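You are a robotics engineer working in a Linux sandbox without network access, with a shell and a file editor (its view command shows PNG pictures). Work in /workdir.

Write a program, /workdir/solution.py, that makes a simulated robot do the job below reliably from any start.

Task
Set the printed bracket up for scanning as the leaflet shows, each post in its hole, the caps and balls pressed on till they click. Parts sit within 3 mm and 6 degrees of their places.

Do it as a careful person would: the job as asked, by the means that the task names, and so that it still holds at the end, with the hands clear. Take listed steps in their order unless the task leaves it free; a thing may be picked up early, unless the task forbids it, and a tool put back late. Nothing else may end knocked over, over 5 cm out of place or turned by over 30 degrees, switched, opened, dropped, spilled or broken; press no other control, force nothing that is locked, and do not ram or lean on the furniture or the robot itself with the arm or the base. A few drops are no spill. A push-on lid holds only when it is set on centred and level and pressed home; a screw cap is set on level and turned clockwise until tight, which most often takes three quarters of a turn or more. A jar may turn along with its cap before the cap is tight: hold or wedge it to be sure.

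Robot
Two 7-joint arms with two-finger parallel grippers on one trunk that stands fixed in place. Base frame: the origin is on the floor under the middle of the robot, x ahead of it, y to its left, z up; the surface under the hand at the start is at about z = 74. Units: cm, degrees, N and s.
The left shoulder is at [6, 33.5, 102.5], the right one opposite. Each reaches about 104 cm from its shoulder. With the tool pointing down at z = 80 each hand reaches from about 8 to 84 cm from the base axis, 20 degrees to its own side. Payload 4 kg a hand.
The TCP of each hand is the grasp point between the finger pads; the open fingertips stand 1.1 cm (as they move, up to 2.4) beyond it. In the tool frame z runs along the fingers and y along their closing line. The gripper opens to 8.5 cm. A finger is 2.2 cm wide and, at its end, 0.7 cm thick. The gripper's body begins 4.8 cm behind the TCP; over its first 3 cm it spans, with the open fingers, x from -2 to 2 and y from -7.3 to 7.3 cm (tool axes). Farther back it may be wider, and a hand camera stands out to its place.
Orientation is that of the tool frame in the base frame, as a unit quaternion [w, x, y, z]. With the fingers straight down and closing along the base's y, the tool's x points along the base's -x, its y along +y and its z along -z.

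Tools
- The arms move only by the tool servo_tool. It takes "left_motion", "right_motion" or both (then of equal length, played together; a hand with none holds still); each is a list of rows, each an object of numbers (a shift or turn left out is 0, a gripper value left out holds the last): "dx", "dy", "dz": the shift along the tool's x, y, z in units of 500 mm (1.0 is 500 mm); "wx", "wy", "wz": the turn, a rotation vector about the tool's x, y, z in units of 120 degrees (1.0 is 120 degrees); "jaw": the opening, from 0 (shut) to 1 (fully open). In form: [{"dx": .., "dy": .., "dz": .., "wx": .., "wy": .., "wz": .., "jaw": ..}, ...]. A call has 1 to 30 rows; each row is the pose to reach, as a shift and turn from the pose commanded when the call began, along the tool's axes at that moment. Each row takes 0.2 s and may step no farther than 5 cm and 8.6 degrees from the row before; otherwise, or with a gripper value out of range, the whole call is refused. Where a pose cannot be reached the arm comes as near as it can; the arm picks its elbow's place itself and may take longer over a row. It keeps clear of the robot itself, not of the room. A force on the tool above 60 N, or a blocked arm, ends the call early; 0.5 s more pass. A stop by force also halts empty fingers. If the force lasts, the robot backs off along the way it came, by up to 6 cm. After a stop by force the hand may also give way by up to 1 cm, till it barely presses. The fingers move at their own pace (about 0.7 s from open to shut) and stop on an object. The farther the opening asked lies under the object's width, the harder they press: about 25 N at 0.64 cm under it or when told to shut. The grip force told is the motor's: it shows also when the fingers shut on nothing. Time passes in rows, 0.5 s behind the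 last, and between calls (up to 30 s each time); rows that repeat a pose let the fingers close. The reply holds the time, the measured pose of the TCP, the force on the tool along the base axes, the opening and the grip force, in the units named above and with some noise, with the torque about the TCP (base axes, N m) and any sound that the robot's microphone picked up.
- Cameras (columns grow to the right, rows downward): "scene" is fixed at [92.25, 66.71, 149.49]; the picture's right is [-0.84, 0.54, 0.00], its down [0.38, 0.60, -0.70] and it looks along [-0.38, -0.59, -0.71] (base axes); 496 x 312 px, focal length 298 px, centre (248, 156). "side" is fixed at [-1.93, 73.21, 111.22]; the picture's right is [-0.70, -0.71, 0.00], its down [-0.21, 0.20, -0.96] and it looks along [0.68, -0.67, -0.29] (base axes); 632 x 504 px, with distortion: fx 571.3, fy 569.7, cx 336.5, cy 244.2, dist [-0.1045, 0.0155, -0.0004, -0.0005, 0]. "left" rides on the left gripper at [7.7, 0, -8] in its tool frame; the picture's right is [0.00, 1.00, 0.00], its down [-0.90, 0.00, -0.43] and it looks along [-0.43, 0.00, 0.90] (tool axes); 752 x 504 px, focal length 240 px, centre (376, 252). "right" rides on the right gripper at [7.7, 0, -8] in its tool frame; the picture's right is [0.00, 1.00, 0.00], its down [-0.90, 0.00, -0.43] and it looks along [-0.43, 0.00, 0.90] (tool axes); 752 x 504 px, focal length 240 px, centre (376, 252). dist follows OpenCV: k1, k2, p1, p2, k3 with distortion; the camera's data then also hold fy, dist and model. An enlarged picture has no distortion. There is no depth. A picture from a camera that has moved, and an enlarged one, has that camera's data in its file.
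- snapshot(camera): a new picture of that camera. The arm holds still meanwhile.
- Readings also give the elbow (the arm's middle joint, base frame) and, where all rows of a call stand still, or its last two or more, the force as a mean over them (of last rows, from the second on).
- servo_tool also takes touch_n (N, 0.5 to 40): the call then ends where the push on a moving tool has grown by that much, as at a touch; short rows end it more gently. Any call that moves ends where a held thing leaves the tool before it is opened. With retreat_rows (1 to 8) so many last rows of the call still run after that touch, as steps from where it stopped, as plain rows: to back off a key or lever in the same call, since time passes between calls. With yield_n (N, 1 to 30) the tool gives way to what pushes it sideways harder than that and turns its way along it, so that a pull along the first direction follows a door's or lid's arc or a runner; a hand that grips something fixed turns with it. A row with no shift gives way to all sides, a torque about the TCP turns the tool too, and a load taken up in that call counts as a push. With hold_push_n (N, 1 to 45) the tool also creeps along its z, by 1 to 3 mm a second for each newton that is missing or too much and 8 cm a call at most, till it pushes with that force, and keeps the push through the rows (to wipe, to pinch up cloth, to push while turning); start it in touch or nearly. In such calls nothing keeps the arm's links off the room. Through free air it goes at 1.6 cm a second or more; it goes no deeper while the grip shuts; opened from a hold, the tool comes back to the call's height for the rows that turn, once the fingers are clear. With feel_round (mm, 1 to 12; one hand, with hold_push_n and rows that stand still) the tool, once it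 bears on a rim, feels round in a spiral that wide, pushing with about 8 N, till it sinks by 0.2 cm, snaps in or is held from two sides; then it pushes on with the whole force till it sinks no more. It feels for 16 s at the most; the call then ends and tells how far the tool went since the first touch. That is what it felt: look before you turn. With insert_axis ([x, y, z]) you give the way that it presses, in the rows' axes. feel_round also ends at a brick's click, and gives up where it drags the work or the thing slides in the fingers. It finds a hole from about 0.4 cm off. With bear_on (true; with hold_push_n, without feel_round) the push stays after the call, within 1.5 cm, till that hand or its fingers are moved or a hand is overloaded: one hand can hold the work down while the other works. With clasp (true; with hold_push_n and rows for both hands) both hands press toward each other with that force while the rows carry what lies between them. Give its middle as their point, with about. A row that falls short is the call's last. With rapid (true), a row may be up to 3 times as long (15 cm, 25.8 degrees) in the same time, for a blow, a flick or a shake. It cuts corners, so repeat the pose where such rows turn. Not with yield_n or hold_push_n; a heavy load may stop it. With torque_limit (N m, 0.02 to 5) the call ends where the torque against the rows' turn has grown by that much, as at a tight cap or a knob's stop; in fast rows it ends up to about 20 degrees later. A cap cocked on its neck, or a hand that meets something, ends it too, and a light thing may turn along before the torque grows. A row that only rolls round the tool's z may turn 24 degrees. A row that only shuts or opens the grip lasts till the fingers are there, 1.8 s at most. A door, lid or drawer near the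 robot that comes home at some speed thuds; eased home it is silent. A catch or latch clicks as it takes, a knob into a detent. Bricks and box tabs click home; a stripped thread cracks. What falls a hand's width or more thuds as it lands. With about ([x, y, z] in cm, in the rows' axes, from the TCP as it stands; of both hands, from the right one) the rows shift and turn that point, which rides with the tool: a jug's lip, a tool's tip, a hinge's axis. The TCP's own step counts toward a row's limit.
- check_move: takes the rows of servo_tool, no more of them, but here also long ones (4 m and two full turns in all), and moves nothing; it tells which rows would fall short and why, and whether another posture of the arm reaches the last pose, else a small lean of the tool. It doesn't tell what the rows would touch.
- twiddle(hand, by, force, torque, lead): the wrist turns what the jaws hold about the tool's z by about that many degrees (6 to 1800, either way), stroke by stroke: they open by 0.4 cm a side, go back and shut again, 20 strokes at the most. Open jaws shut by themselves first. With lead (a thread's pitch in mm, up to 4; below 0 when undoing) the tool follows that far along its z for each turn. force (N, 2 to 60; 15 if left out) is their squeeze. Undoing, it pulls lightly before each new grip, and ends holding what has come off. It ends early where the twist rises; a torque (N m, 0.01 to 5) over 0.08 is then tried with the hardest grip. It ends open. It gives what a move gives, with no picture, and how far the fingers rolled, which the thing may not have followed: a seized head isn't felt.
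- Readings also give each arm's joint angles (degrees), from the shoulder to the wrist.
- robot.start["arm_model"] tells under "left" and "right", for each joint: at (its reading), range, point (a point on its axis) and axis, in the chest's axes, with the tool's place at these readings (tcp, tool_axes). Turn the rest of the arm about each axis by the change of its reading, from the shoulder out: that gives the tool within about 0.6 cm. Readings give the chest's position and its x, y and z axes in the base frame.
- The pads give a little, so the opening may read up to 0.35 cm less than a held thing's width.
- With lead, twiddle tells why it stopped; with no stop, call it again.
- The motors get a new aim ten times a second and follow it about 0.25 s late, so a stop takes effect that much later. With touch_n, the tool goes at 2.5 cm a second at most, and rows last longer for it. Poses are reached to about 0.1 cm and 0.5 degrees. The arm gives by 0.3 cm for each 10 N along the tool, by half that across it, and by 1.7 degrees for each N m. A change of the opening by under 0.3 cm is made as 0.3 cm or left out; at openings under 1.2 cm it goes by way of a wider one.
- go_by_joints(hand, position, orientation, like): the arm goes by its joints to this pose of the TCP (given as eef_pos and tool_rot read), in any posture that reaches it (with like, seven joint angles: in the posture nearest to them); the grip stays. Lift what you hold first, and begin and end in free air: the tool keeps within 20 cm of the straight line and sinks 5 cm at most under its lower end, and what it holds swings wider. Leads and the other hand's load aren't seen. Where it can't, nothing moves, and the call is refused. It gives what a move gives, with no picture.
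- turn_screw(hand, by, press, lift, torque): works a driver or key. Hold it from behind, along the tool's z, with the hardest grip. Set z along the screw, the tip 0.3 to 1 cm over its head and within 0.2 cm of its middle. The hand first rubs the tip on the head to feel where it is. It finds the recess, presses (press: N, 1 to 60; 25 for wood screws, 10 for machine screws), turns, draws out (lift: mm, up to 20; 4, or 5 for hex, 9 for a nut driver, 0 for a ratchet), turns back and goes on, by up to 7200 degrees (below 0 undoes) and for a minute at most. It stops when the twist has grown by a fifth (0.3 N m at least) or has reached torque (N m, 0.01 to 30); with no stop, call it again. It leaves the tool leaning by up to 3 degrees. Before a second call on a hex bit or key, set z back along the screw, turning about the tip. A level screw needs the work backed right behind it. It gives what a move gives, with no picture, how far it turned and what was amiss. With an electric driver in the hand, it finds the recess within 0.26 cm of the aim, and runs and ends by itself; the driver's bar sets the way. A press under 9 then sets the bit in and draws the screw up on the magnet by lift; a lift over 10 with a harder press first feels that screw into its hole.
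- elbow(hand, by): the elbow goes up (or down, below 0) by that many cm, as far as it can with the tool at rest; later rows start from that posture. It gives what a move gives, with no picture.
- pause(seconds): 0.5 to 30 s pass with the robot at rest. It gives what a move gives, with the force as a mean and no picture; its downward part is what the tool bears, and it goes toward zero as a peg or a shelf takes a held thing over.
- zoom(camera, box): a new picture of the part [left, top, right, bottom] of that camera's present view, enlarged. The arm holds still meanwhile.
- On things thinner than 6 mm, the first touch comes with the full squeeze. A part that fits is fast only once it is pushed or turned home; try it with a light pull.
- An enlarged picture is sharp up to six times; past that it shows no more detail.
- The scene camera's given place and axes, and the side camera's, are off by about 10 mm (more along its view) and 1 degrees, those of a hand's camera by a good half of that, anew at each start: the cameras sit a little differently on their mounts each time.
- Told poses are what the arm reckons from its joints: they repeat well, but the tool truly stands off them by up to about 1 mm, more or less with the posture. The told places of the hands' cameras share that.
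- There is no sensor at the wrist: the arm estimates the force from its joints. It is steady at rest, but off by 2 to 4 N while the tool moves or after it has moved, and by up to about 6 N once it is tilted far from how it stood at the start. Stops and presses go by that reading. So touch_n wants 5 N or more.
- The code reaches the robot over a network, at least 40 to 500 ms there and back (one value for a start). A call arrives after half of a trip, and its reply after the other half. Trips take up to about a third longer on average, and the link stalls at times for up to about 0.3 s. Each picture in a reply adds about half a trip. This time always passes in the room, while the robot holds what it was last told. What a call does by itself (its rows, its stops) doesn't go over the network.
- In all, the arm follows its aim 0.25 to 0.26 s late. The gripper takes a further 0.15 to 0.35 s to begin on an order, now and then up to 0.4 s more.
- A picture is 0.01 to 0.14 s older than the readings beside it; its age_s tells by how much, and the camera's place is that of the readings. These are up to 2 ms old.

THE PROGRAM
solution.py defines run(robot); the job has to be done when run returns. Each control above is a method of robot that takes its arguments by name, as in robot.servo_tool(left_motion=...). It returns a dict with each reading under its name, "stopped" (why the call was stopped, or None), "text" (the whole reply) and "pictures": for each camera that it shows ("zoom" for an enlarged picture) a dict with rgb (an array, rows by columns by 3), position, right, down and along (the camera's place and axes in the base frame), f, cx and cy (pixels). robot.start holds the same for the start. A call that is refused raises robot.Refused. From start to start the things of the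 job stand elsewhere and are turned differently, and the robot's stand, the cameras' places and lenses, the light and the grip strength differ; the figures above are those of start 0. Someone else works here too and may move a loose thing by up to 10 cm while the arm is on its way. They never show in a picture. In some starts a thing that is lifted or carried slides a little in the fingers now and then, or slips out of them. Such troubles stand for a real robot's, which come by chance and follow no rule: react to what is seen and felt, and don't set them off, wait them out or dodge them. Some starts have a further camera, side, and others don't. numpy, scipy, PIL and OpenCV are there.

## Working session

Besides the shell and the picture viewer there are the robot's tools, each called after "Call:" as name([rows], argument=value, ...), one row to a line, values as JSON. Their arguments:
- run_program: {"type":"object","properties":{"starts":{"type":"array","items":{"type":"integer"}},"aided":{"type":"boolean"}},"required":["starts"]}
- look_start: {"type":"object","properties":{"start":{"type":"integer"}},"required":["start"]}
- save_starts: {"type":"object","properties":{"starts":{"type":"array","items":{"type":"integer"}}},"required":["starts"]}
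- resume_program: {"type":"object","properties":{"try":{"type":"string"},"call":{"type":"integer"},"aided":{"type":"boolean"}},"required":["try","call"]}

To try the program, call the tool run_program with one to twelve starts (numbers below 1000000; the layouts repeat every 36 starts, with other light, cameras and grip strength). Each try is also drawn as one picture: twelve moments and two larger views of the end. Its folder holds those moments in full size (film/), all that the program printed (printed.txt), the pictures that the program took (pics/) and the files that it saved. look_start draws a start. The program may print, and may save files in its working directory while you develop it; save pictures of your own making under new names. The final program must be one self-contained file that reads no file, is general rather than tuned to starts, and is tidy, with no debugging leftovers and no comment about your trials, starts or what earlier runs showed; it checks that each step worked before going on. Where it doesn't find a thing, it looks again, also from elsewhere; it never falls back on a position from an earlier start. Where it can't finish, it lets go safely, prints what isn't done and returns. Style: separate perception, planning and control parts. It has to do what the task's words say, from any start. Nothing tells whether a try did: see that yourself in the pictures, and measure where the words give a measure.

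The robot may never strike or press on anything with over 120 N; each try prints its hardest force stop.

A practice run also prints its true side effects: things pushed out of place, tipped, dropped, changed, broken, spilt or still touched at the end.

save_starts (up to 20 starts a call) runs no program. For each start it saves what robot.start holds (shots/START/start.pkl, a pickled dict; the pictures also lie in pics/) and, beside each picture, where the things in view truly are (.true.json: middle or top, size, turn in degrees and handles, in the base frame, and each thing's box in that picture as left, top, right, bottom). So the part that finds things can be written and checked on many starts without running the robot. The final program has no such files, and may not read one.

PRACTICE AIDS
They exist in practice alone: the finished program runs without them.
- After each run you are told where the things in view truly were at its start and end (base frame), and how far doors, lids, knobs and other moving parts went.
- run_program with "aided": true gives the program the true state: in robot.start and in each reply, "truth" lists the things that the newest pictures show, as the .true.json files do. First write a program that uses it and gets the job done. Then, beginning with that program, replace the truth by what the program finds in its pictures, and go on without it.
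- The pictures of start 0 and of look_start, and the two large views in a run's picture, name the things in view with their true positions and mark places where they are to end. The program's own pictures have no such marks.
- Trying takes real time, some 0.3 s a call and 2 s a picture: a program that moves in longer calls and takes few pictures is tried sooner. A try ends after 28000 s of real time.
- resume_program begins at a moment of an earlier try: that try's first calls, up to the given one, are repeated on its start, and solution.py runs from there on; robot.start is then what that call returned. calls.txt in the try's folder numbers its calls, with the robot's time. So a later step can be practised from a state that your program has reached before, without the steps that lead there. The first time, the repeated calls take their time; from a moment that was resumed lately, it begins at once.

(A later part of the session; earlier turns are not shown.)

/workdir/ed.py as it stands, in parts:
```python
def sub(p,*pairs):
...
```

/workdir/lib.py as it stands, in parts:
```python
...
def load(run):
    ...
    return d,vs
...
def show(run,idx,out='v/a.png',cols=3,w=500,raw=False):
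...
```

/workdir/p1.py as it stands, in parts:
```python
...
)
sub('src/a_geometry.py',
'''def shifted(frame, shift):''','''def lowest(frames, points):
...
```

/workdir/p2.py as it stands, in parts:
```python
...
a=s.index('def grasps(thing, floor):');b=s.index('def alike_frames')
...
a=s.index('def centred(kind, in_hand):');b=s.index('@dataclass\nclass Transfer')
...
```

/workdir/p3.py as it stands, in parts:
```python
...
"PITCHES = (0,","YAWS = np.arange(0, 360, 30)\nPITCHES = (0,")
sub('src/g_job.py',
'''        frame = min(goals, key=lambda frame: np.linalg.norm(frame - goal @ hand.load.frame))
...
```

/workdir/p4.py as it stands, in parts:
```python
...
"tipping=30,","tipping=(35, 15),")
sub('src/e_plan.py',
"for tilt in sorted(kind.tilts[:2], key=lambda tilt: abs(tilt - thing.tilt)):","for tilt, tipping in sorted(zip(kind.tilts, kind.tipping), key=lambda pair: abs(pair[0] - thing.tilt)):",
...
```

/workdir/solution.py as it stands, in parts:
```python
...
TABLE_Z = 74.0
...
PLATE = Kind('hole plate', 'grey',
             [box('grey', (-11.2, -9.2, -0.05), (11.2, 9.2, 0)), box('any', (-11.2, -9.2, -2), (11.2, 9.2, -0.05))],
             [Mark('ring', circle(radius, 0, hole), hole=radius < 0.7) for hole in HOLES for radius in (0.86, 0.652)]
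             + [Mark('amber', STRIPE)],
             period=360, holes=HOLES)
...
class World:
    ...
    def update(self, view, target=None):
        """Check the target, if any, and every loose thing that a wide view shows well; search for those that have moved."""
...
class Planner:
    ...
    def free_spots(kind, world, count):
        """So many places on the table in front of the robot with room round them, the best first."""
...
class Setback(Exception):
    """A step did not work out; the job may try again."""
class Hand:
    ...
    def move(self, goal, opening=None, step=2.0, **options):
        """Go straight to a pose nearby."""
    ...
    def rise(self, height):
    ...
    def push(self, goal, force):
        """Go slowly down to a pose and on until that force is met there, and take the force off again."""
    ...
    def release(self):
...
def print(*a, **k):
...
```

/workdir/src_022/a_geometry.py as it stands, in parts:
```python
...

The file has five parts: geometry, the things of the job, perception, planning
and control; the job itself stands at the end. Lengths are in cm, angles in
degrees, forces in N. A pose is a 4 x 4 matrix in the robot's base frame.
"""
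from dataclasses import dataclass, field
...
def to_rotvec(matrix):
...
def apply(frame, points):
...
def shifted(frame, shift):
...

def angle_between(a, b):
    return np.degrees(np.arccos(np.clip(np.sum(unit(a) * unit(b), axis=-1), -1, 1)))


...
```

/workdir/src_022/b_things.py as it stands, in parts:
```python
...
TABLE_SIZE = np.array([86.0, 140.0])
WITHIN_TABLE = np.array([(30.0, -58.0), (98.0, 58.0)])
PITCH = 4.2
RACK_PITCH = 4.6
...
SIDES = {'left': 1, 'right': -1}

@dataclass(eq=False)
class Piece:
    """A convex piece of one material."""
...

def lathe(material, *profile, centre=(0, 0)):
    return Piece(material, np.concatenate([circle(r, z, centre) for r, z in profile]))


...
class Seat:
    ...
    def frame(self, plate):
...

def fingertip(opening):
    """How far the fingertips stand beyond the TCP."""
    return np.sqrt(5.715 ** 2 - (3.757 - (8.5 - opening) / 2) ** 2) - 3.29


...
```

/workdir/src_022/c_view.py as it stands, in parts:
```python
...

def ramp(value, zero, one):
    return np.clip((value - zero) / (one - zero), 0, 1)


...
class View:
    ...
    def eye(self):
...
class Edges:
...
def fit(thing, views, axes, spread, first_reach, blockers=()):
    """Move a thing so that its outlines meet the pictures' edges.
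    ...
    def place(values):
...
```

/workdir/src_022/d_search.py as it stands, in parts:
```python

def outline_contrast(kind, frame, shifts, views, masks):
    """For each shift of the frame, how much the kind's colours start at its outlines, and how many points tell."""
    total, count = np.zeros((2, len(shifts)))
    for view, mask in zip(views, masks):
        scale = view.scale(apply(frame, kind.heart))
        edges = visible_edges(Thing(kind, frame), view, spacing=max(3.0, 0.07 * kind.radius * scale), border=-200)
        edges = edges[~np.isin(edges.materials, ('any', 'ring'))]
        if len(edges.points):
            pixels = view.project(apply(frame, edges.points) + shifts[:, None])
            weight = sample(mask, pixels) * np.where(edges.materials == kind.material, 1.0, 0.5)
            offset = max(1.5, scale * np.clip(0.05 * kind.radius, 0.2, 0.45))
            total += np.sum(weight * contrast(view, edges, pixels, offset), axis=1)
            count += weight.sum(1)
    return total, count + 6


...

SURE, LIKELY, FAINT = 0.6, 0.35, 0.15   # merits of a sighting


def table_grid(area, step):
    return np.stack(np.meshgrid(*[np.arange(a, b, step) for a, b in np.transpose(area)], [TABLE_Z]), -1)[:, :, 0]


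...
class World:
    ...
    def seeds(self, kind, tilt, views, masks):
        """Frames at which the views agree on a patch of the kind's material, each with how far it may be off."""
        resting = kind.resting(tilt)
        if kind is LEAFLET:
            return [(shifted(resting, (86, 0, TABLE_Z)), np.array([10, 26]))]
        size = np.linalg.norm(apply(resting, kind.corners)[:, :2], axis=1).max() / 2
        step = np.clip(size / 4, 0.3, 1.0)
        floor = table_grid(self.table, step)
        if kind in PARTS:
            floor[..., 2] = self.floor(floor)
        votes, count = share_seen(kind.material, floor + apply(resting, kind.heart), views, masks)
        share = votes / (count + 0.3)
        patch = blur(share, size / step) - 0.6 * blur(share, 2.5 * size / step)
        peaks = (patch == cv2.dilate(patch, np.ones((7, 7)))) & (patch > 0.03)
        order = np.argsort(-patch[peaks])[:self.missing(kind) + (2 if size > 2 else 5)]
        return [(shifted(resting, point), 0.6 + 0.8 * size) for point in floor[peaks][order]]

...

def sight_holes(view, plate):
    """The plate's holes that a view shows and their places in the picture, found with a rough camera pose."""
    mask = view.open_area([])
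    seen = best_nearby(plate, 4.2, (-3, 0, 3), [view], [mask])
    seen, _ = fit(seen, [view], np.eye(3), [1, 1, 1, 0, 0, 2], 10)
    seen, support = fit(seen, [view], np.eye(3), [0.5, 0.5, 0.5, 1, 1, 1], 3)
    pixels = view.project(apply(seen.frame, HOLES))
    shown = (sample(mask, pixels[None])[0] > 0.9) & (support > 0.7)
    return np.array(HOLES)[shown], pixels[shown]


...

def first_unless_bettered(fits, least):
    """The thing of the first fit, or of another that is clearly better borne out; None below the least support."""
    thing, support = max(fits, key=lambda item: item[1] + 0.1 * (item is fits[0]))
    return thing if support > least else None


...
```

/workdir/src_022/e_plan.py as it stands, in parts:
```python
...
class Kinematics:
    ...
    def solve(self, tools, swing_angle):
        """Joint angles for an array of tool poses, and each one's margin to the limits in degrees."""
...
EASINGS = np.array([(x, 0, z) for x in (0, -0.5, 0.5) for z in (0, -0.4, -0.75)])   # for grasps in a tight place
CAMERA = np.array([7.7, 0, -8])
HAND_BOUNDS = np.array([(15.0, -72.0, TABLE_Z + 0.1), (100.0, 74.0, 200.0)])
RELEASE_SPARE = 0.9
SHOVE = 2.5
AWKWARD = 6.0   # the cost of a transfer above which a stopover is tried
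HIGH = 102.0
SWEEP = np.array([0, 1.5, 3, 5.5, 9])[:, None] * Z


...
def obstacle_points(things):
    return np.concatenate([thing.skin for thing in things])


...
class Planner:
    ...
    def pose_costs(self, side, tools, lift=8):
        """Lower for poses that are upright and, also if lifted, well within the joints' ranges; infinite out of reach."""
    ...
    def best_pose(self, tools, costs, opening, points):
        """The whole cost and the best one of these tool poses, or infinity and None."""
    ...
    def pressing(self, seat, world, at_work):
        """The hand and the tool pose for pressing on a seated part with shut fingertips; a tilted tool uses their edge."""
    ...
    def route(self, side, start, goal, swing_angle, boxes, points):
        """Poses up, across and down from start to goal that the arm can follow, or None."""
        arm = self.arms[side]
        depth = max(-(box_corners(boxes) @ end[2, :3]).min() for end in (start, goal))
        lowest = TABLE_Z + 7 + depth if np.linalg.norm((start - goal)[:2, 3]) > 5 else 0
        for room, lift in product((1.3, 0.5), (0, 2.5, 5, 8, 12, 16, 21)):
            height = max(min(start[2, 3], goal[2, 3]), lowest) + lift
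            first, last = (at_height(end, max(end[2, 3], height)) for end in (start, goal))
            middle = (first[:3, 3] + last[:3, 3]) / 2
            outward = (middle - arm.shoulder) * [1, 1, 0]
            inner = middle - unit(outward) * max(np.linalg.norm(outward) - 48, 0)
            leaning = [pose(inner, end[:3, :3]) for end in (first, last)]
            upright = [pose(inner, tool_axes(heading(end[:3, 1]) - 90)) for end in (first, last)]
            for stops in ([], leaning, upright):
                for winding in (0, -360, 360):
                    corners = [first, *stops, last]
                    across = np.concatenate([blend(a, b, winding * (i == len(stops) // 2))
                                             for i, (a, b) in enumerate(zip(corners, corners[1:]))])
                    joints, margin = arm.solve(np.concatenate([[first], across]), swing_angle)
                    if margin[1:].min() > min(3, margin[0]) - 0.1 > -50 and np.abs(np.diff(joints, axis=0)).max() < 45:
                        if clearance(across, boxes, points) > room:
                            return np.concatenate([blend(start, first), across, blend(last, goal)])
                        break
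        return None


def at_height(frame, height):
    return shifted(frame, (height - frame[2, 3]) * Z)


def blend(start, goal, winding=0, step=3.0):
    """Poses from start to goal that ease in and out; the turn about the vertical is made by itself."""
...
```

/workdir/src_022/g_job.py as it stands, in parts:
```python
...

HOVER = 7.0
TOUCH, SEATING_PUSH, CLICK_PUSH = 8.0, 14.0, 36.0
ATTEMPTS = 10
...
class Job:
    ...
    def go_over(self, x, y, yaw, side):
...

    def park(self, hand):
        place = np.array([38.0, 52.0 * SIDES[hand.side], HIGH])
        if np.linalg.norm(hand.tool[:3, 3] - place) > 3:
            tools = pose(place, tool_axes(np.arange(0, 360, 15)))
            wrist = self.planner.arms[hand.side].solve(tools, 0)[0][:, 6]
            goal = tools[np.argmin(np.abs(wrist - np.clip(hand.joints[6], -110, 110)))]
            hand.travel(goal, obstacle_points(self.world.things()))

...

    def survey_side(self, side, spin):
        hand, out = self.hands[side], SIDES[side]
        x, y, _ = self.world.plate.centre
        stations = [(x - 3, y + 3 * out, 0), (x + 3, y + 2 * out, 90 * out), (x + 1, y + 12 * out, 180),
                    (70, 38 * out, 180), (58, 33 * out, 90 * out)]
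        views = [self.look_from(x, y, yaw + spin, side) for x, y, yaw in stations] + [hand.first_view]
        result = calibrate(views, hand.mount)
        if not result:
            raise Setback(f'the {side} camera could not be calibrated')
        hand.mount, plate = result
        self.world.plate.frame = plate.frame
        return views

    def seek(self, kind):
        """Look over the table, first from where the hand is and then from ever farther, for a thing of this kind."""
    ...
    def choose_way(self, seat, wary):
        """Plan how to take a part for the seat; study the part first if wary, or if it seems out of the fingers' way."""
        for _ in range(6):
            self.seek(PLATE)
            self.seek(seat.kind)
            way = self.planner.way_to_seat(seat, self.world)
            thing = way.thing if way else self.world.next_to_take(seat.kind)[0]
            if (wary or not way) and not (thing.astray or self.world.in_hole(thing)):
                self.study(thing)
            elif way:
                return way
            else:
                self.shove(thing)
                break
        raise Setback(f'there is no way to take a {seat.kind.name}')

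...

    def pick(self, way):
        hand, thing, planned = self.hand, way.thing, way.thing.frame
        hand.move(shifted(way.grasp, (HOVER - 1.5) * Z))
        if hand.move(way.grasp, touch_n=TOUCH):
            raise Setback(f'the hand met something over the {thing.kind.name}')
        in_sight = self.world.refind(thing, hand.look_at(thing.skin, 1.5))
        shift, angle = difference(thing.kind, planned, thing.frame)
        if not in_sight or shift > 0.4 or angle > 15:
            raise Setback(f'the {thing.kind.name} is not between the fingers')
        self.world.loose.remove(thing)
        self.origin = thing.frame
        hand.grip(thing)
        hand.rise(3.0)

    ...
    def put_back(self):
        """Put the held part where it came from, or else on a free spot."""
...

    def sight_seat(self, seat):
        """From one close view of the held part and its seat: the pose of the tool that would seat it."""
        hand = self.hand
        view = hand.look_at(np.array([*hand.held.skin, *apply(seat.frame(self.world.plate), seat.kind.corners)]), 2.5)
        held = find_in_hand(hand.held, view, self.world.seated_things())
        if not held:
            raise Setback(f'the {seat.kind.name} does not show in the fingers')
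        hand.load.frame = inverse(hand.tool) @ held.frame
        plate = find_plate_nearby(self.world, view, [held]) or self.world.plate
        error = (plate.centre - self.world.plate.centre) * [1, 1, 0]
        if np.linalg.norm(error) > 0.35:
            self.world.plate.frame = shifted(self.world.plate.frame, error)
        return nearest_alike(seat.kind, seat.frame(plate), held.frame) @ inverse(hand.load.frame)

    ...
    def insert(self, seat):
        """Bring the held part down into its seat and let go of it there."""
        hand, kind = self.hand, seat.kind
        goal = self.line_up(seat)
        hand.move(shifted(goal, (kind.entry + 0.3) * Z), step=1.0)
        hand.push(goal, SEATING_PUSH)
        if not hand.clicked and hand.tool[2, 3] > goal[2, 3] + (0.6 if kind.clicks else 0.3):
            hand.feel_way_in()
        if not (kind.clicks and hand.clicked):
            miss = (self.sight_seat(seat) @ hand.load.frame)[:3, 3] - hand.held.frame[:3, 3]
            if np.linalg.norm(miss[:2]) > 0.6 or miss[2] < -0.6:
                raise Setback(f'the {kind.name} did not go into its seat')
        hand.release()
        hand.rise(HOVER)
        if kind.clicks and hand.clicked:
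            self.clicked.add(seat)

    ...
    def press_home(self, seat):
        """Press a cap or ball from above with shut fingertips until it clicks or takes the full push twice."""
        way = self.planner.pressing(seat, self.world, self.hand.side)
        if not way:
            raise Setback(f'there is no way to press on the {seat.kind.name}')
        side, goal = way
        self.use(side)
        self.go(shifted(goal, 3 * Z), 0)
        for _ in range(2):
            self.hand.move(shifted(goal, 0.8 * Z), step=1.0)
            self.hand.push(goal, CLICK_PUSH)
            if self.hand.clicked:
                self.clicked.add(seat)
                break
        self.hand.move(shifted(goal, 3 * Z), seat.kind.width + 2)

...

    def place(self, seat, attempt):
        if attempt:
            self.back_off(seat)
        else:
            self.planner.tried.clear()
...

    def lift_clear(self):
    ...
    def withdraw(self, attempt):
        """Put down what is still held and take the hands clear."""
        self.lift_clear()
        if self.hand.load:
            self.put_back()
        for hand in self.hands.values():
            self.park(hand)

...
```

```bash
cd /workdir && cat > dev/snap_t.py <<'E'
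import numpy as np
from scipy.spatial.transform import Rotation
PLAN = __PLAN__
def run(robot):
    R = dict(robot.start); side = '__SIDE__'
    def tool():
        w, x, y, z = R[side + '_tool_rot']; return np.array(R[side + '_eef_pos']), Rotation.from_quat([x, y, z, w]).as_matrix()
    def say(tag, r):
        R.update(r); print(tag, R['t'], R[side + '_eef_pos'], R[side + '_width'], R[side + '_ft_force'], str(r['stopped'])[:30], r['text'].partition('heard:')[2][:20])
    def go(tag, pts, jaw=None, **o):
        p, A = tool()
        rows = [dict(zip(('dx', 'dy', 'dz'), map(float, A.T @ (q - p) / 50))) for q in pts]
        if jaw is not None: rows[0]['jaw'] = jaw
        say(tag, robot.servo_tool(**{side + '_motion': rows}, **o))
    p0, _ = tool(); goal = p0 - [0, 0, 1.4]
    out = (goal - [6, 33.5 if side == 'left' else -33.5, 0]) * [1, 1, 0]; out /= np.linalg.norm(out)
    for step in PLAN:
        p, _ = tool()
        if step == 'pause': say('pause', robot.pause(seconds=2))
        elif step == 'open': go('open', [p] * 4, 3.1 / 8.52)
        elif step == 'rise': go('rise', [p + [0, 0, k] for k in range(1, 8)])
        else:
            hs = np.arange(p[2] - goal[2], -0.5 - step * 0.08, -0.2)[1:31]
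            go(f'push{step}', [goal + [0, 0, h] + 0.2 * min(h, 0) * out for h in hs], touch_n=step)
E
cat > mksnap.sh <<'E'
#!/bin/bash
sed "s/__PLAN__/$2/; s/__SIDE__/$1/" dev/snap_t.py > solution.py
E
chmod +x mksnap.sh; ./mksnap.sh left "[14, 'pause', 'open', 'rise']"
```

```text
(no output)
```

Call:
resume_program(try="022_start151", call=173)

```text
start 151: the program ran to its end; ended at 407 s after 4 calls; force stops 0; side effects: none; picture: runs/023_start151/film.png
truly, at the start (base frame, cm): hole plate middle [67.9, -8.8, 75.0], turned -93.0 degrees; rest post middle [74.9, 22.9, 76.1], turned -148.0 degrees; rest post middle [80.0, 42.4, 76.1], turned -87.0 degrees; rest post middle [40.7, 23.3, 76.1], turned 69.0 degrees; clamp post middle [49.2, -12.2, 76.9], turned -16.0 degrees; clamp post middle [85.3, 0.1, 76.9], turned -70.0 degrees; printed bracket middle [74.4, 13.1, 75.7], turned -88.0 degrees; clamp strap middle [83.2, -23.9, 74.5], turned -93.0 degrees; long stem middle [61.4, -24.6, 79.2], turned -96.0 degrees; long stem middle [60.5, -33.7, 79.2], turned -96.0 degrees; short stem middle [73.8, -24.4, 76.5], turned 27.0 degrees; target drum middle [72.2, -44.4, 75.9], turned -168.0 degrees; clamp cap middle [38.9, 4.4, 74.8], turned 166.0 degrees; clamp cap middle [56.0, 34.3, 74.8], turned -58.0 degrees; reference ball middle [51.5, -47.9, 75.3], turned -111.0 degrees; reference ball middle [38.3, -26.8, 75.3], turned -80.0 degrees
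truly, at the end (base frame, cm): hole plate middle [67.9, -8.8, 75.0], turned -93.0 degrees; rest post middle [66.1, -4.5, 76.9], turned -167.0 degrees; rest post middle [65.6, -12.9, 76.9], turned -136.0 degrees; rest post middle [74.2, -9.2, 76.9], turned 158.0 degrees; clamp post middle [70.3, -4.7, 77.7], turned -4.0 degrees; clamp post middle [69.8, -13.1, 77.7], turned -29.0 degrees; printed bracket middle [69.9, -8.9, 79.5], turned -93.0 degrees; clamp strap middle [70.1, -8.9, 79.1], turned -93.0 degrees; long stem middle [61.4, -24.6, 79.2], turned -96.0 degrees; long stem middle [60.5, -33.7, 79.2], turned -96.0 degrees; short stem middle [73.8, -24.4, 76.5], turned 27.0 degrees; target drum middle [72.2, -44.4, 75.9], turned -168.0 degrees; clamp cap middle [70.3, -4.7, 80.4], turned 103.0 degrees; clamp cap middle [69.8, -13.1, 80.4], turned -167.0 degrees; reference ball middle [51.5, -47.9, 75.3], turned -111.0 degrees; reference ball middle [38.3, -26.8, 75.3], turned -80.0 degrees
push14 399.9 [69.26, -12.94, 82.55] 2.21 [-0.7, 0.1, -0.9] stopped in row 15 (left hand):  snap
stopped in row
pause 402.7 [69.3, -12.96, 82.56] 2.21 [-2.1, 0.5, -0.5] None 
open 404.7 [69.34, -12.95, 82.59] 3.07 [0.0, 0.5, -0.5] None 
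rise 406.9 [69.33, -12.9, 89.66] 3.07 [0.7, 0.9, -1.5] None
```

```bash
cd /workdir && ./mksnap.sh left "[11, 'pause', 'open', 'rise']"
```

```text
(no output)
```

Call:
resume_program(try="022_start151", call=173)

```text
start 151: the program ran to its end; ended at 407 s after 4 calls; force stops 0; side effects: none; picture: runs/024_start151/film.png
truly, at the start (base frame, cm): hole plate middle [67.9, -8.8, 75.0], turned -93.0 degrees; rest post middle [74.9, 22.9, 76.1], turned -148.0 degrees; rest post middle [80.0, 42.4, 76.1], turned -87.0 degrees; rest post middle [40.7, 23.3, 76.1], turned 69.0 degrees; clamp post middle [49.2, -12.2, 76.9], turned -16.0 degrees; clamp post middle [85.3, 0.1, 76.9], turned -70.0 degrees; printed bracket middle [74.4, 13.1, 75.7], turned -88.0 degrees; clamp strap middle [83.2, -23.9, 74.5], turned -93.0 degrees; long stem middle [61.4, -24.6, 79.2], turned -96.0 degrees; long stem middle [60.5, -33.7, 79.2], turned -96.0 degrees; short stem middle [73.8, -24.4, 76.5], turned 27.0 degrees; target drum middle [72.2, -44.4, 75.9], turned -168.0 degrees; clamp cap middle [38.9, 4.4, 74.8], turned 166.0 degrees; clamp cap middle [56.0, 34.3, 74.8], turned -58.0 degrees; reference ball middle [51.5, -47.9, 75.3], turned -111.0 degrees; reference ball middle [38.3, -26.8, 75.3], turned -80.0 degrees
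truly, at the end (base frame, cm): hole plate middle [67.9, -8.8, 75.0], turned -93.0 degrees; rest post middle [66.1, -4.5, 76.9], turned -167.0 degrees; rest post middle [65.6, -12.9, 76.9], turned -136.0 degrees; rest post middle [74.2, -9.2, 76.9], turned 158.0 degrees; clamp post middle [69.8, -13.1, 77.7], turned -29.0 degrees; printed bracket middle [69.9, -8.9, 79.5], turned -93.0 degrees; clamp strap middle [70.1, -8.9, 79.1], turned -93.0 degrees; long stem middle [61.4, -24.6, 79.2], turned -96.0 degrees; long stem middle [60.5, -33.7, 79.2], turned -96.0 degrees; short stem middle [73.8, -24.4, 76.5], turned 27.0 degrees; target drum middle [72.2, -44.4, 75.9], turned -168.0 degrees; clamp cap middle [70.3, -4.7, 80.4], turned 103.0 degrees; clamp cap middle [69.8, -13.1, 80.6], turned -167.0 degrees; reference ball middle [51.5, -47.9, 75.3], turned -111.0 degrees; reference ball middle [38.3, -26.8, 75.3], turned -80.0 degrees; reference ball middle [77.0, -35.3, 75.3], turned -42.0 degrees
push11 399.6 [69.26, -12.97, 82.67] 2.21 [-0.7, -0.6, 1.8] stopped in row 13 (left hand): 
pause 402.4 [69.26, -12.95, 82.67] 2.21 [-0.6, -0.6, 1.4] None 
open 404.4 [69.29, -12.89, 82.59] 3.07 [-0.8, -0.3, 0.4] None 
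rise 406.6 [69.3, -12.87, 89.61] 3.07 [0.4, -0.1, -0.5] None
```

```bash
cd /workdir && ./mksnap.sh left "['pause', 25, 'pause', 'open', 'rise']"
```

```text
(no output)
```

Call:
resume_program(try="022_start151", call=175)

```text
start 151: the program ran to its end; ended at 414 s after 5 calls; force stops 0; side effects: none; picture: runs/025_start151/film.png
truly, at the start (base frame, cm): hole plate middle [67.9, -8.8, 75.0], turned -93.0 degrees; rest post middle [74.9, 22.9, 76.1], turned -148.0 degrees; rest post middle [80.0, 42.4, 76.1], turned -87.0 degrees; rest post middle [40.7, 23.3, 76.1], turned 69.0 degrees; clamp post middle [49.2, -12.2, 76.9], turned -16.0 degrees; clamp post middle [85.3, 0.1, 76.9], turned -70.0 degrees; printed bracket middle [74.4, 13.1, 75.7], turned -88.0 degrees; clamp strap middle [83.2, -23.9, 74.5], turned -93.0 degrees; long stem middle [61.4, -24.6, 79.2], turned -96.0 degrees; long stem middle [60.5, -33.7, 79.2], turned -96.0 degrees; short stem middle [73.8, -24.4, 76.5], turned 27.0 degrees; target drum middle [72.2, -44.4, 75.9], turned -168.0 degrees; clamp cap middle [38.9, 4.4, 74.8], turned 166.0 degrees; clamp cap middle [56.0, 34.3, 74.8], turned -58.0 degrees; reference ball middle [51.5, -47.9, 75.3], turned -111.0 degrees; reference ball middle [38.3, -26.8, 75.3], turned -80.0 degrees
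truly, at the end (base frame, cm): hole plate middle [67.9, -8.8, 75.0], turned -93.0 degrees; rest post middle [66.1, -4.5, 76.9], turned -167.0 degrees; rest post middle [65.6, -12.9, 76.9], turned -136.0 degrees; rest post middle [74.2, -9.2, 76.9], turned 158.0 degrees; clamp post middle [69.7, -13.1, 77.7], turned -29.0 degrees; printed bracket middle [69.9, -8.9, 79.5], turned -93.0 degrees; clamp strap middle [70.0, -8.9, 79.1], turned -94.0 degrees; long stem middle [61.4, -24.6, 79.2], turned -96.0 degrees; long stem middle [60.5, -33.7, 79.2], turned -96.0 degrees; short stem middle [73.8, -24.4, 76.5], turned 27.0 degrees; target drum middle [72.2, -44.4, 75.9], turned -168.0 degrees; clamp cap middle [70.3, -4.7, 80.4], turned 102.0 degrees; clamp cap middle [69.7, -13.1, 80.4], turned -167.0 degrees; reference ball middle [51.5, -47.9, 75.3], turned -111.0 degrees; reference ball middle [38.3, -26.8, 75.3], turned -80.0 degrees; reference ball middle [77.0, -35.3, 75.3], turned -42.0 degrees
pause 403.0 [69.26, -12.92, 82.66] 2.21 [0.8, 1.4, 2.0] None 
push25 406.8 [69.52, -13.01, 82.53] 2.21 [0.3, 0.4, 0.5] stopped in row 15 (left hand):  snap
stopped in row
pause 409.6 [69.55, -13.01, 82.53] 2.21 [2.3, -0.3, 1.2] None 
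open 411.6 [69.53, -12.99, 82.47] 3.07 [-1.1, 0.3, -1.3] None 
rise 413.8 [69.54, -13.02, 89.49] 3.07 [0.8, 0.6, -2.0] None
```

```bash
cd /workdir && python - <<'E'
from ed import sub
sub('src/g_job.py',
"TOUCH, SEATING_PUSH, CLICK_PUSH = 8.0, 14.0, 36.0",
"TOUCH, SEATING_PUSH, FIRM_PUSH, FULL_PUSH = 8.0, 14.0, 25.0, 36.0",
"""                raise Setback(f'the {kind.name} did not go into its seat')
        hand.release()
""",
"""                raise Setback(f'the {kind.name} did not go into its seat')
        if kind.clicks and not hand.clicked:
            hand.push(hand.tool, FIRM_PUSH)
        hand.release()
""",
"""        way = self.planner.pressing(seat, self.world, self.hand.side)
""",
"""        self.seek(PLATE)
        way = self.planner.pressing(seat, self.world, self.hand.side)
""",
"self.hand.push(goal, CLICK_PUSH)", "self.hand.push(goal, FULL_PUSH)")
sub('src/e_plan.py',
"    return np.concatenate([thing.skin for thing in things])",
"    return np.concatenate([np.empty((0, 3)), *(thing.skin for thing in things)])",
"        lowest = TABLE_Z + 7 + depth if", "        least = TABLE_Z + 7 + depth if",
"max(min(start[2, 3], goal[2, 3]), lowest) + lift", "max(min(start[2, 3], goal[2, 3]), least) + lift")
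E
./mk.sh && awk 'length>120 {print FILENAME":"FNR": "length": "$0}' src/*.py; python -m pyflakes solution.py 2>&1 | head; python - <<'E'
import ast,re,collections
src=open('/workdir/solution.py').read()
tree=ast.parse(src)
names=collections.Counter(re.findall(r'[A-Za-z_][A-Za-z_0-9]*',src))
defs=set()
for n in ast.walk(tree):
    if isinstance(n,(ast.FunctionDef,ast.ClassDef)): defs.add(n.name)
    if isinstance(n,ast.Name) and isinstance(n.ctx,ast.Store): defs.add(n.id)
    if isinstance(n,ast.arg): defs.add(n.arg)
    if isinstance(n,ast.Attribute) and isinstance(n.ctx,ast.Store): defs.add(n.attr)
    if isinstance(n,ast.alias): defs.add(n.asname or n.name)
print([d for d in defs if names[d]<2])
for f in ast.walk(tree):
    if isinstance(f,ast.FunctionDef):
        loads={n.id for n in ast.walk(f) if isinstance(n,ast.Name) and isinstance(n.ctx,ast.Load)}
        stores={n.id for n in ast.walk(f) if isinstance(n,ast.Name) and isinstance(n.ctx,ast.Store)}|{a.arg for a in f.args.args}
        u=stores-loads-{'_','self'}
        if u: print(f.name,u)
E
```

```text
src/b_things.py:136: 122:     return np.linalg.norm(apply(a, kind.heart) - apply(b, kind.heart)), np.linalg.norm(to_rotvec(a[:3, :3].T @ b[:3, :3]))
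src/b_things.py:206: 121:              heart=(0, 0, 0.5), period=180, width=2.0, grips=[(x, 0, 0.5) for x in (-4.2, -3.6, 0, 3.6, 4.2)], entry=2.1)
src/c_view.py:76: 122:                 'table': lambda: ramp(np.abs(cool), 0.16, 0.09) * ramp(np.abs(red), 0.12, 0.07) * ramp(light, -1.1, -0.8),
src/c_view.py:86: 121:         rays = [right * columns + down * rows[:, None] + along * self.focal for right, down, along in self.frame[:3, :3]]
src/d_search.py:243: 121:         """Fit a thing to the views; its merit joins how well edges and colours bear it out, or trust for the colours."""
src/d_search.py:293: 124:         """Check the target, if any, and every loose thing that a wide view shows well; search for those that have moved."""
src/d_search.py:371: 121:     """Fit a held part, which may have slid, mostly down, or turned in the plane of the pads; None if it doesn't show."""
src/e_plan.py:42: 126:             step = np.linalg.solve(slopes @ np.swapaxes(slopes, 1, 2) + np.eye(3), slopes @ (goal - wrist)[..., None])[..., 0]
src/e_plan.py:237: 124:             apart_by = angle_between(tools[:, :3, 0], old[:3, 0]) / 20 + np.linalg.norm((tools - old)[:, :3, 3], axis=1) / 3
src/e_plan.py:242: 122:         """Lower for poses that are upright and, also if lifted, well within the joints' ranges; infinite out of reach."""
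src/e_plan.py:277: 122:         return self.best_pose(shifted(tools, drop[:, None] * Z), self.pose_costs(side, tools) + 3 * drop, opening, points)
src/e_plan.py:280: 123:         """The hand and the tool pose for pressing on a seated part with shut fingertips; a tilted tool uses their edge."""
src/e_plan.py:286: 121:         options = {side: self.best_pose(shifted(tools, 0.5 * Z), self.pose_costs(side, tools, 3) + tilts / 12, 0, points)
src/g_job.py:125: 121:         """Plan how to take a part for the seat; study the part first if wary, or if it seems out of the fingers' way."""
python3.13: No module named pyflakes
['__getitem__']
withdraw {'attempt'}
```

```bash
cd /workdir && python - <<'E'
from ed import sub
sub('src/a_geometry.py',
'''The file has five parts: geometry, the things of the job, perception, planning
and control; the job itself stands at the end. Lengths are in cm, angles in
degrees, forces in N. A pose is a 4 x 4 matrix in the robot's base frame.
''',
'''The hand cameras are calibrated on the plate's holes, and every thing is found by
fitting its outlines to the pictures. Each part is then taken, lined up over its
seat, pushed in and looked at; after a setback it is found again and tried anew.

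The file has six parts: geometry, the things of the job, perception, planning,
control and the job itself. Lengths are in cm, angles in degrees, forces in N.
A pose is a 4 x 4 matrix in the robot's base frame.
''',
'''def angle_between(a, b):''',
'''def at_height(frame, height):
    return shifted(frame, (height - frame[2, 3]) * Z)


def angle_between(a, b):''')
sub('src/b_things.py',
'''    return np.linalg.norm(apply(a, kind.heart) - apply(b, kind.heart)), np.linalg.norm(to_rotvec(a[:3, :3].T @ b[:3, :3]))
''',
'''    shift, spin = apply(a, kind.heart) - apply(b, kind.heart), to_rotvec(a[:3, :3].T @ b[:3, :3])
    return np.linalg.norm(shift), np.linalg.norm(spin)
''',
'''def lathe(material, *profile, centre=(0, 0)):
''',
'''# ---- the shapes of the things

def lathe(material, *profile, centre=(0, 0)):
    """A turned piece with this profile of (radius, height) pairs."""
''',
'''period=180, width=2.0, grips=[(x, 0, 0.5) for x in (-4.2, -3.6, 0, 3.6, 4.2)], entry=2.1)''',
'''period=180, width=2.0,
             grips=[(x, 0, 0.5) for x in (-4.2, -3.6, 0, 3.6, 4.2)], entry=2.1)''',
'''@dataclass(eq=False)
class Seat:''',
'''# ---- what the leaflet shows

@dataclass(eq=False)
class Seat:''',
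'''def fingertip(opening):''',
'''# ---- the shape of the hand

def fingertip(opening):''',
'''WITHIN_TABLE = np.array([(30.0, -58.0), (98.0, 58.0)])
''',
'''WITHIN_TABLE = np.array([(30.0, -58.0), (98.0, 58.0)])   # an area that the table top covers wherever the robot stands
''')
sub('src/c_view.py',
'''def ramp(value, zero, one):''',
'''# ---- pictures, and fitting outlines to them

def ramp(value, zero, one):''',
'''                'table': lambda: ramp(np.abs(cool), 0.16, 0.09) * ramp(np.abs(red), 0.12, 0.07) * ramp(light, -1.1, -0.8),''',
'''                'table': lambda: ramp(abs(cool), 0.16, 0.09) * ramp(abs(red), 0.12, 0.07) * ramp(light, -1.1, -0.8),''',
'''        rays = [right * columns + down * rows[:, None] + along * self.focal for right, down, along in self.frame[:3, :3]]
''',
'''        rays = [right * columns + down * rows[:, None] + along * self.focal
                for right, down, along in self.frame[:3, :3]]
''')
sub('src/d_search.py',
'''def outline_contrast(kind, frame, shifts, views, masks):''',
'''
# ---- finding things on the table

SURE, LIKELY, FAINT = 0.6, 0.35, 0.15   # merits of a sighting
FAR_EDGE = (86, 0, TABLE_Z), np.array([10, 26])   # the middle and half the size of the area searched for the leaflet


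def outline_contrast(kind, frame, shifts, views, masks):''',
'''SURE, LIKELY, FAINT = 0.6, 0.35, 0.15   # merits of a sighting


def table_grid''', '''def table_grid''',
'''            return [(shifted(resting, (86, 0, TABLE_Z)), np.array([10, 26]))]
''',
'''            middle, span = FAR_EDGE
            return [(shifted(resting, middle), span)]
''',
'''        """Fit a thing to the views; its merit joins how well edges and colours bear it out, or trust for the colours."""''',
'''        """Fit a thing to the views; its merit joins what the edges say and what the colours say, or else trust."""''',
'''        """Check the target, if any, and every loose thing that a wide view shows well; search for those that have moved."""''',
'''        """Check the target, if any, and each loose thing that a wide view shows well; search for those that moved."""''',
'''def sight_holes(view, plate):''',
'''# ---- calibrating a hand's camera

def sight_holes(view, plate):''',
'''def first_unless_bettered(fits, least):''',
'''# ---- close looks at the held part and the fixture

def first_unless_bettered(fits, least):''',
'''    """Fit a held part, which may have slid, mostly down, or turned in the plane of the pads; None if it doesn't show."""''',
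'''    """Fit a held part, which may have slid or turned in the plane of the pads; None if it doesn't show."""''')
sub('src/e_plan.py',
'''            step = np.linalg.solve(slopes @ np.swapaxes(slopes, 1, 2) + np.eye(3), slopes @ (goal - wrist)[..., None])[..., 0]
''',
'''            damped = slopes @ np.swapaxes(slopes, 1, 2) + np.eye(3)
            step = np.linalg.solve(damped, slopes @ (goal - wrist)[..., None])[..., 0]
''',
'''            apart_by = angle_between(tools[:, :3, 0], old[:3, 0]) / 20 + np.linalg.norm((tools - old)[:, :3, 3], axis=1) / 3
            cost += 1.5 * np.exp(-apart_by ** 2)
''',
'''            angle, distance = angle_between(tools[:, :3, 0], old[:3, 0]), np.linalg.norm((tools - old)[:, :3, 3], axis=1)
            cost += 1.5 * np.exp(-(angle / 20 + distance / 3) ** 2)
'''.replace("            angle, distance = angle_between(tools[:, :3, 0], old[:3, 0]), np.linalg.norm((tools - old)[:, :3, 3], axis=1)\n",
"            angle = angle_between(tools[:, :3, 0], old[:3, 0])\n            distance = np.linalg.norm((tools - old)[:, :3, 3], axis=1)\n"),
'''        """Lower for poses that are upright and, also if lifted, well within the joints' ranges; infinite out of reach."""''',
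'''        """Lower for upright poses that are, also if lifted, well within the joints' ranges; infinite out of reach."""''',
'''        return self.best_pose(shifted(tools, drop[:, None] * Z), self.pose_costs(side, tools) + 3 * drop, opening, points)
''',
'''        costs = self.pose_costs(side, tools) + 3 * drop
        return self.best_pose(shifted(tools, drop[:, None] * Z), costs, opening, points)
''',
'''        """The hand and the tool pose for pressing on a seated part with shut fingertips; a tilted tool uses their edge."""''',
'''        """The hand and the tool pose for pressing on a seated part with shut fingertips, or their edge if tilted."""''',
'''        options = {side: self.best_pose(shifted(tools, 0.5 * Z), self.pose_costs(side, tools, 3) + tilts / 12, 0, points)
                   for side in SIDES}
''',
'''        above = shifted(tools, 0.5 * Z)
        options = {side: self.best_pose(above, self.pose_costs(side, tools, 3) + tilts / 12, 0, points)
                   for side in SIDES}
''',
'''def at_height(frame, height):
    return shifted(frame, (height - frame[2, 3]) * Z)


''', '',
'''RELEASE_SPARE = 0.9
SHOVE = 2.5
AWKWARD = 6.0   # the cost of a transfer above which a stopover is tried
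HIGH = 102.0
SWEEP = np.array([0, 1.5, 3, 5.5, 9])[:, None] * Z
''',
'''RELEASE_SPARE = 0.9   # how much wider than a part the fingers open to let it go
SHOVE = 2.5           # how far a part is shoved out of a tight place
AWKWARD = 6.0         # the cost of a transfer above which a stopover is tried
HIGH = 102.0          # a height of the TCP that is clear of everything
SWEEP = np.array([0, 1.5, 3, 5.5, 9])[:, None] * Z   # the places checked on the way down to a pose
''',
"CAMERA = np.array([7.7, 0, -8])\n", "CAMERA = np.array([7.7, 0, -8])   # in the tool's frame\n")
sub('src/g_job.py',
'''        """Plan how to take a part for the seat; study the part first if wary, or if it seems out of the fingers' way."""''',
'''        """Plan how to take a part for the seat; study the part first if wary, or if no grasp seems to fit."""''',
'''    def pick(self, way):
''', '''    def pick(self, way):
        """Go down round the part, see that it is between the fingers, grip it and lift it."""
''',
'''    def place(self, seat, attempt):
''', '''    def place(self, seat, attempt):
        """Bring a part into the seat and press it home; a later attempt goes on from how things stand."""
''',
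'''    def park(self, hand):
''', '''    def park(self, hand):
        """Take a hand high and out to its own side."""
''',
'''    def survey_side(self, side, spin):
''', '''    def survey_side(self, side, spin):
        """One hand's views of the plate and of its half of the table; its camera is calibrated from them."""
''',
'''        """Put down what is still held and take the hands clear."""
        self.lift_clear()
        if self.hand.load:
            self.put_back()
''',
'''        """Put down what is still held, in the end wherever the hand is lowest, and take the hands clear."""
        self.lift_clear()
        if self.hand.load:
            self.put_back()
'''.replace(', in the end wherever the hand is lowest,', ''),
"HOVER = 7.0\n", "HOVER = 7.0   # how far over a part the hand stops to look at it\n")
E
./mk.sh && awk 'length>120 {print FILENAME":"FNR": "length": "$0}' src/*.py; grep -n -B3 -A6 "finding things on the table" solution.py; grep -n -A8 "^# Perception" solution.py
```

```text
650-
651-
652-
653:# ---- finding things on the table
654-
655-SURE, LIKELY, FAINT = 0.6, 0.35, 0.15   # merits of a sighting
656-FAR_EDGE = (86, 0, TABLE_Z), np.array([10, 26])   # the middle and half the size of the area searched for the leaflet
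657-
658-
659-def outline_contrast(kind, frame, shifts, views, masks):
402:# Perception
403-# =============================================================================
404-
405-# ---- pictures, and fitting outlines to them
406-
407-def ramp(value, zero, one):
408-    return np.clip((value - zero) / (one - zero), 0, 1)
409-
410-
```

```bash
cd /workdir && python - <<'E'
from ed import sub
s=open('src/d_search.py').read().lstrip('\n'); open('src/d_search.py','w').write('\n\n'+s)
sub('src/g_job.py',
'''    def sight_seat(self, seat):''',
'''    def let_go(self):
        """Lower the held part onto a free spot, however it is held, and open the fingers there."""
        hand = self.hand
        for x, y, _ in self.planner.free_spots(hand.load.kind, self.world, 1):
            self.go_over(x, y, 0, hand.side)
        hand.move(at_height(hand.tool, TABLE_Z + 1), step=1.0, touch_n=TOUCH)
        hand.release()
        hand.rise(HOVER)

    def sight_seat(self, seat):''',
'''        if self.hand.load:
            self.put_back()
        for hand in self.hands.values():''',
'''        if self.hand.load and attempt < 2:
            self.put_back()
        elif self.hand.load:
            self.let_go()
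        for hand in self.hands.values():''')
E
./mk.sh; grep -n -B4 -A1 "finding things on the table" solution.py; ./mk.sh dev/log.py dev/full.py
```

```text
648-        support = np.sum(counted * (weight > 0.3) * (np.abs(miss + slopes @ change) < slack)) / (counted.sum() + 5)
649-    return Thing(thing.kind, place(state)), support
650-
651-
652:# ---- finding things on the table
653-
```

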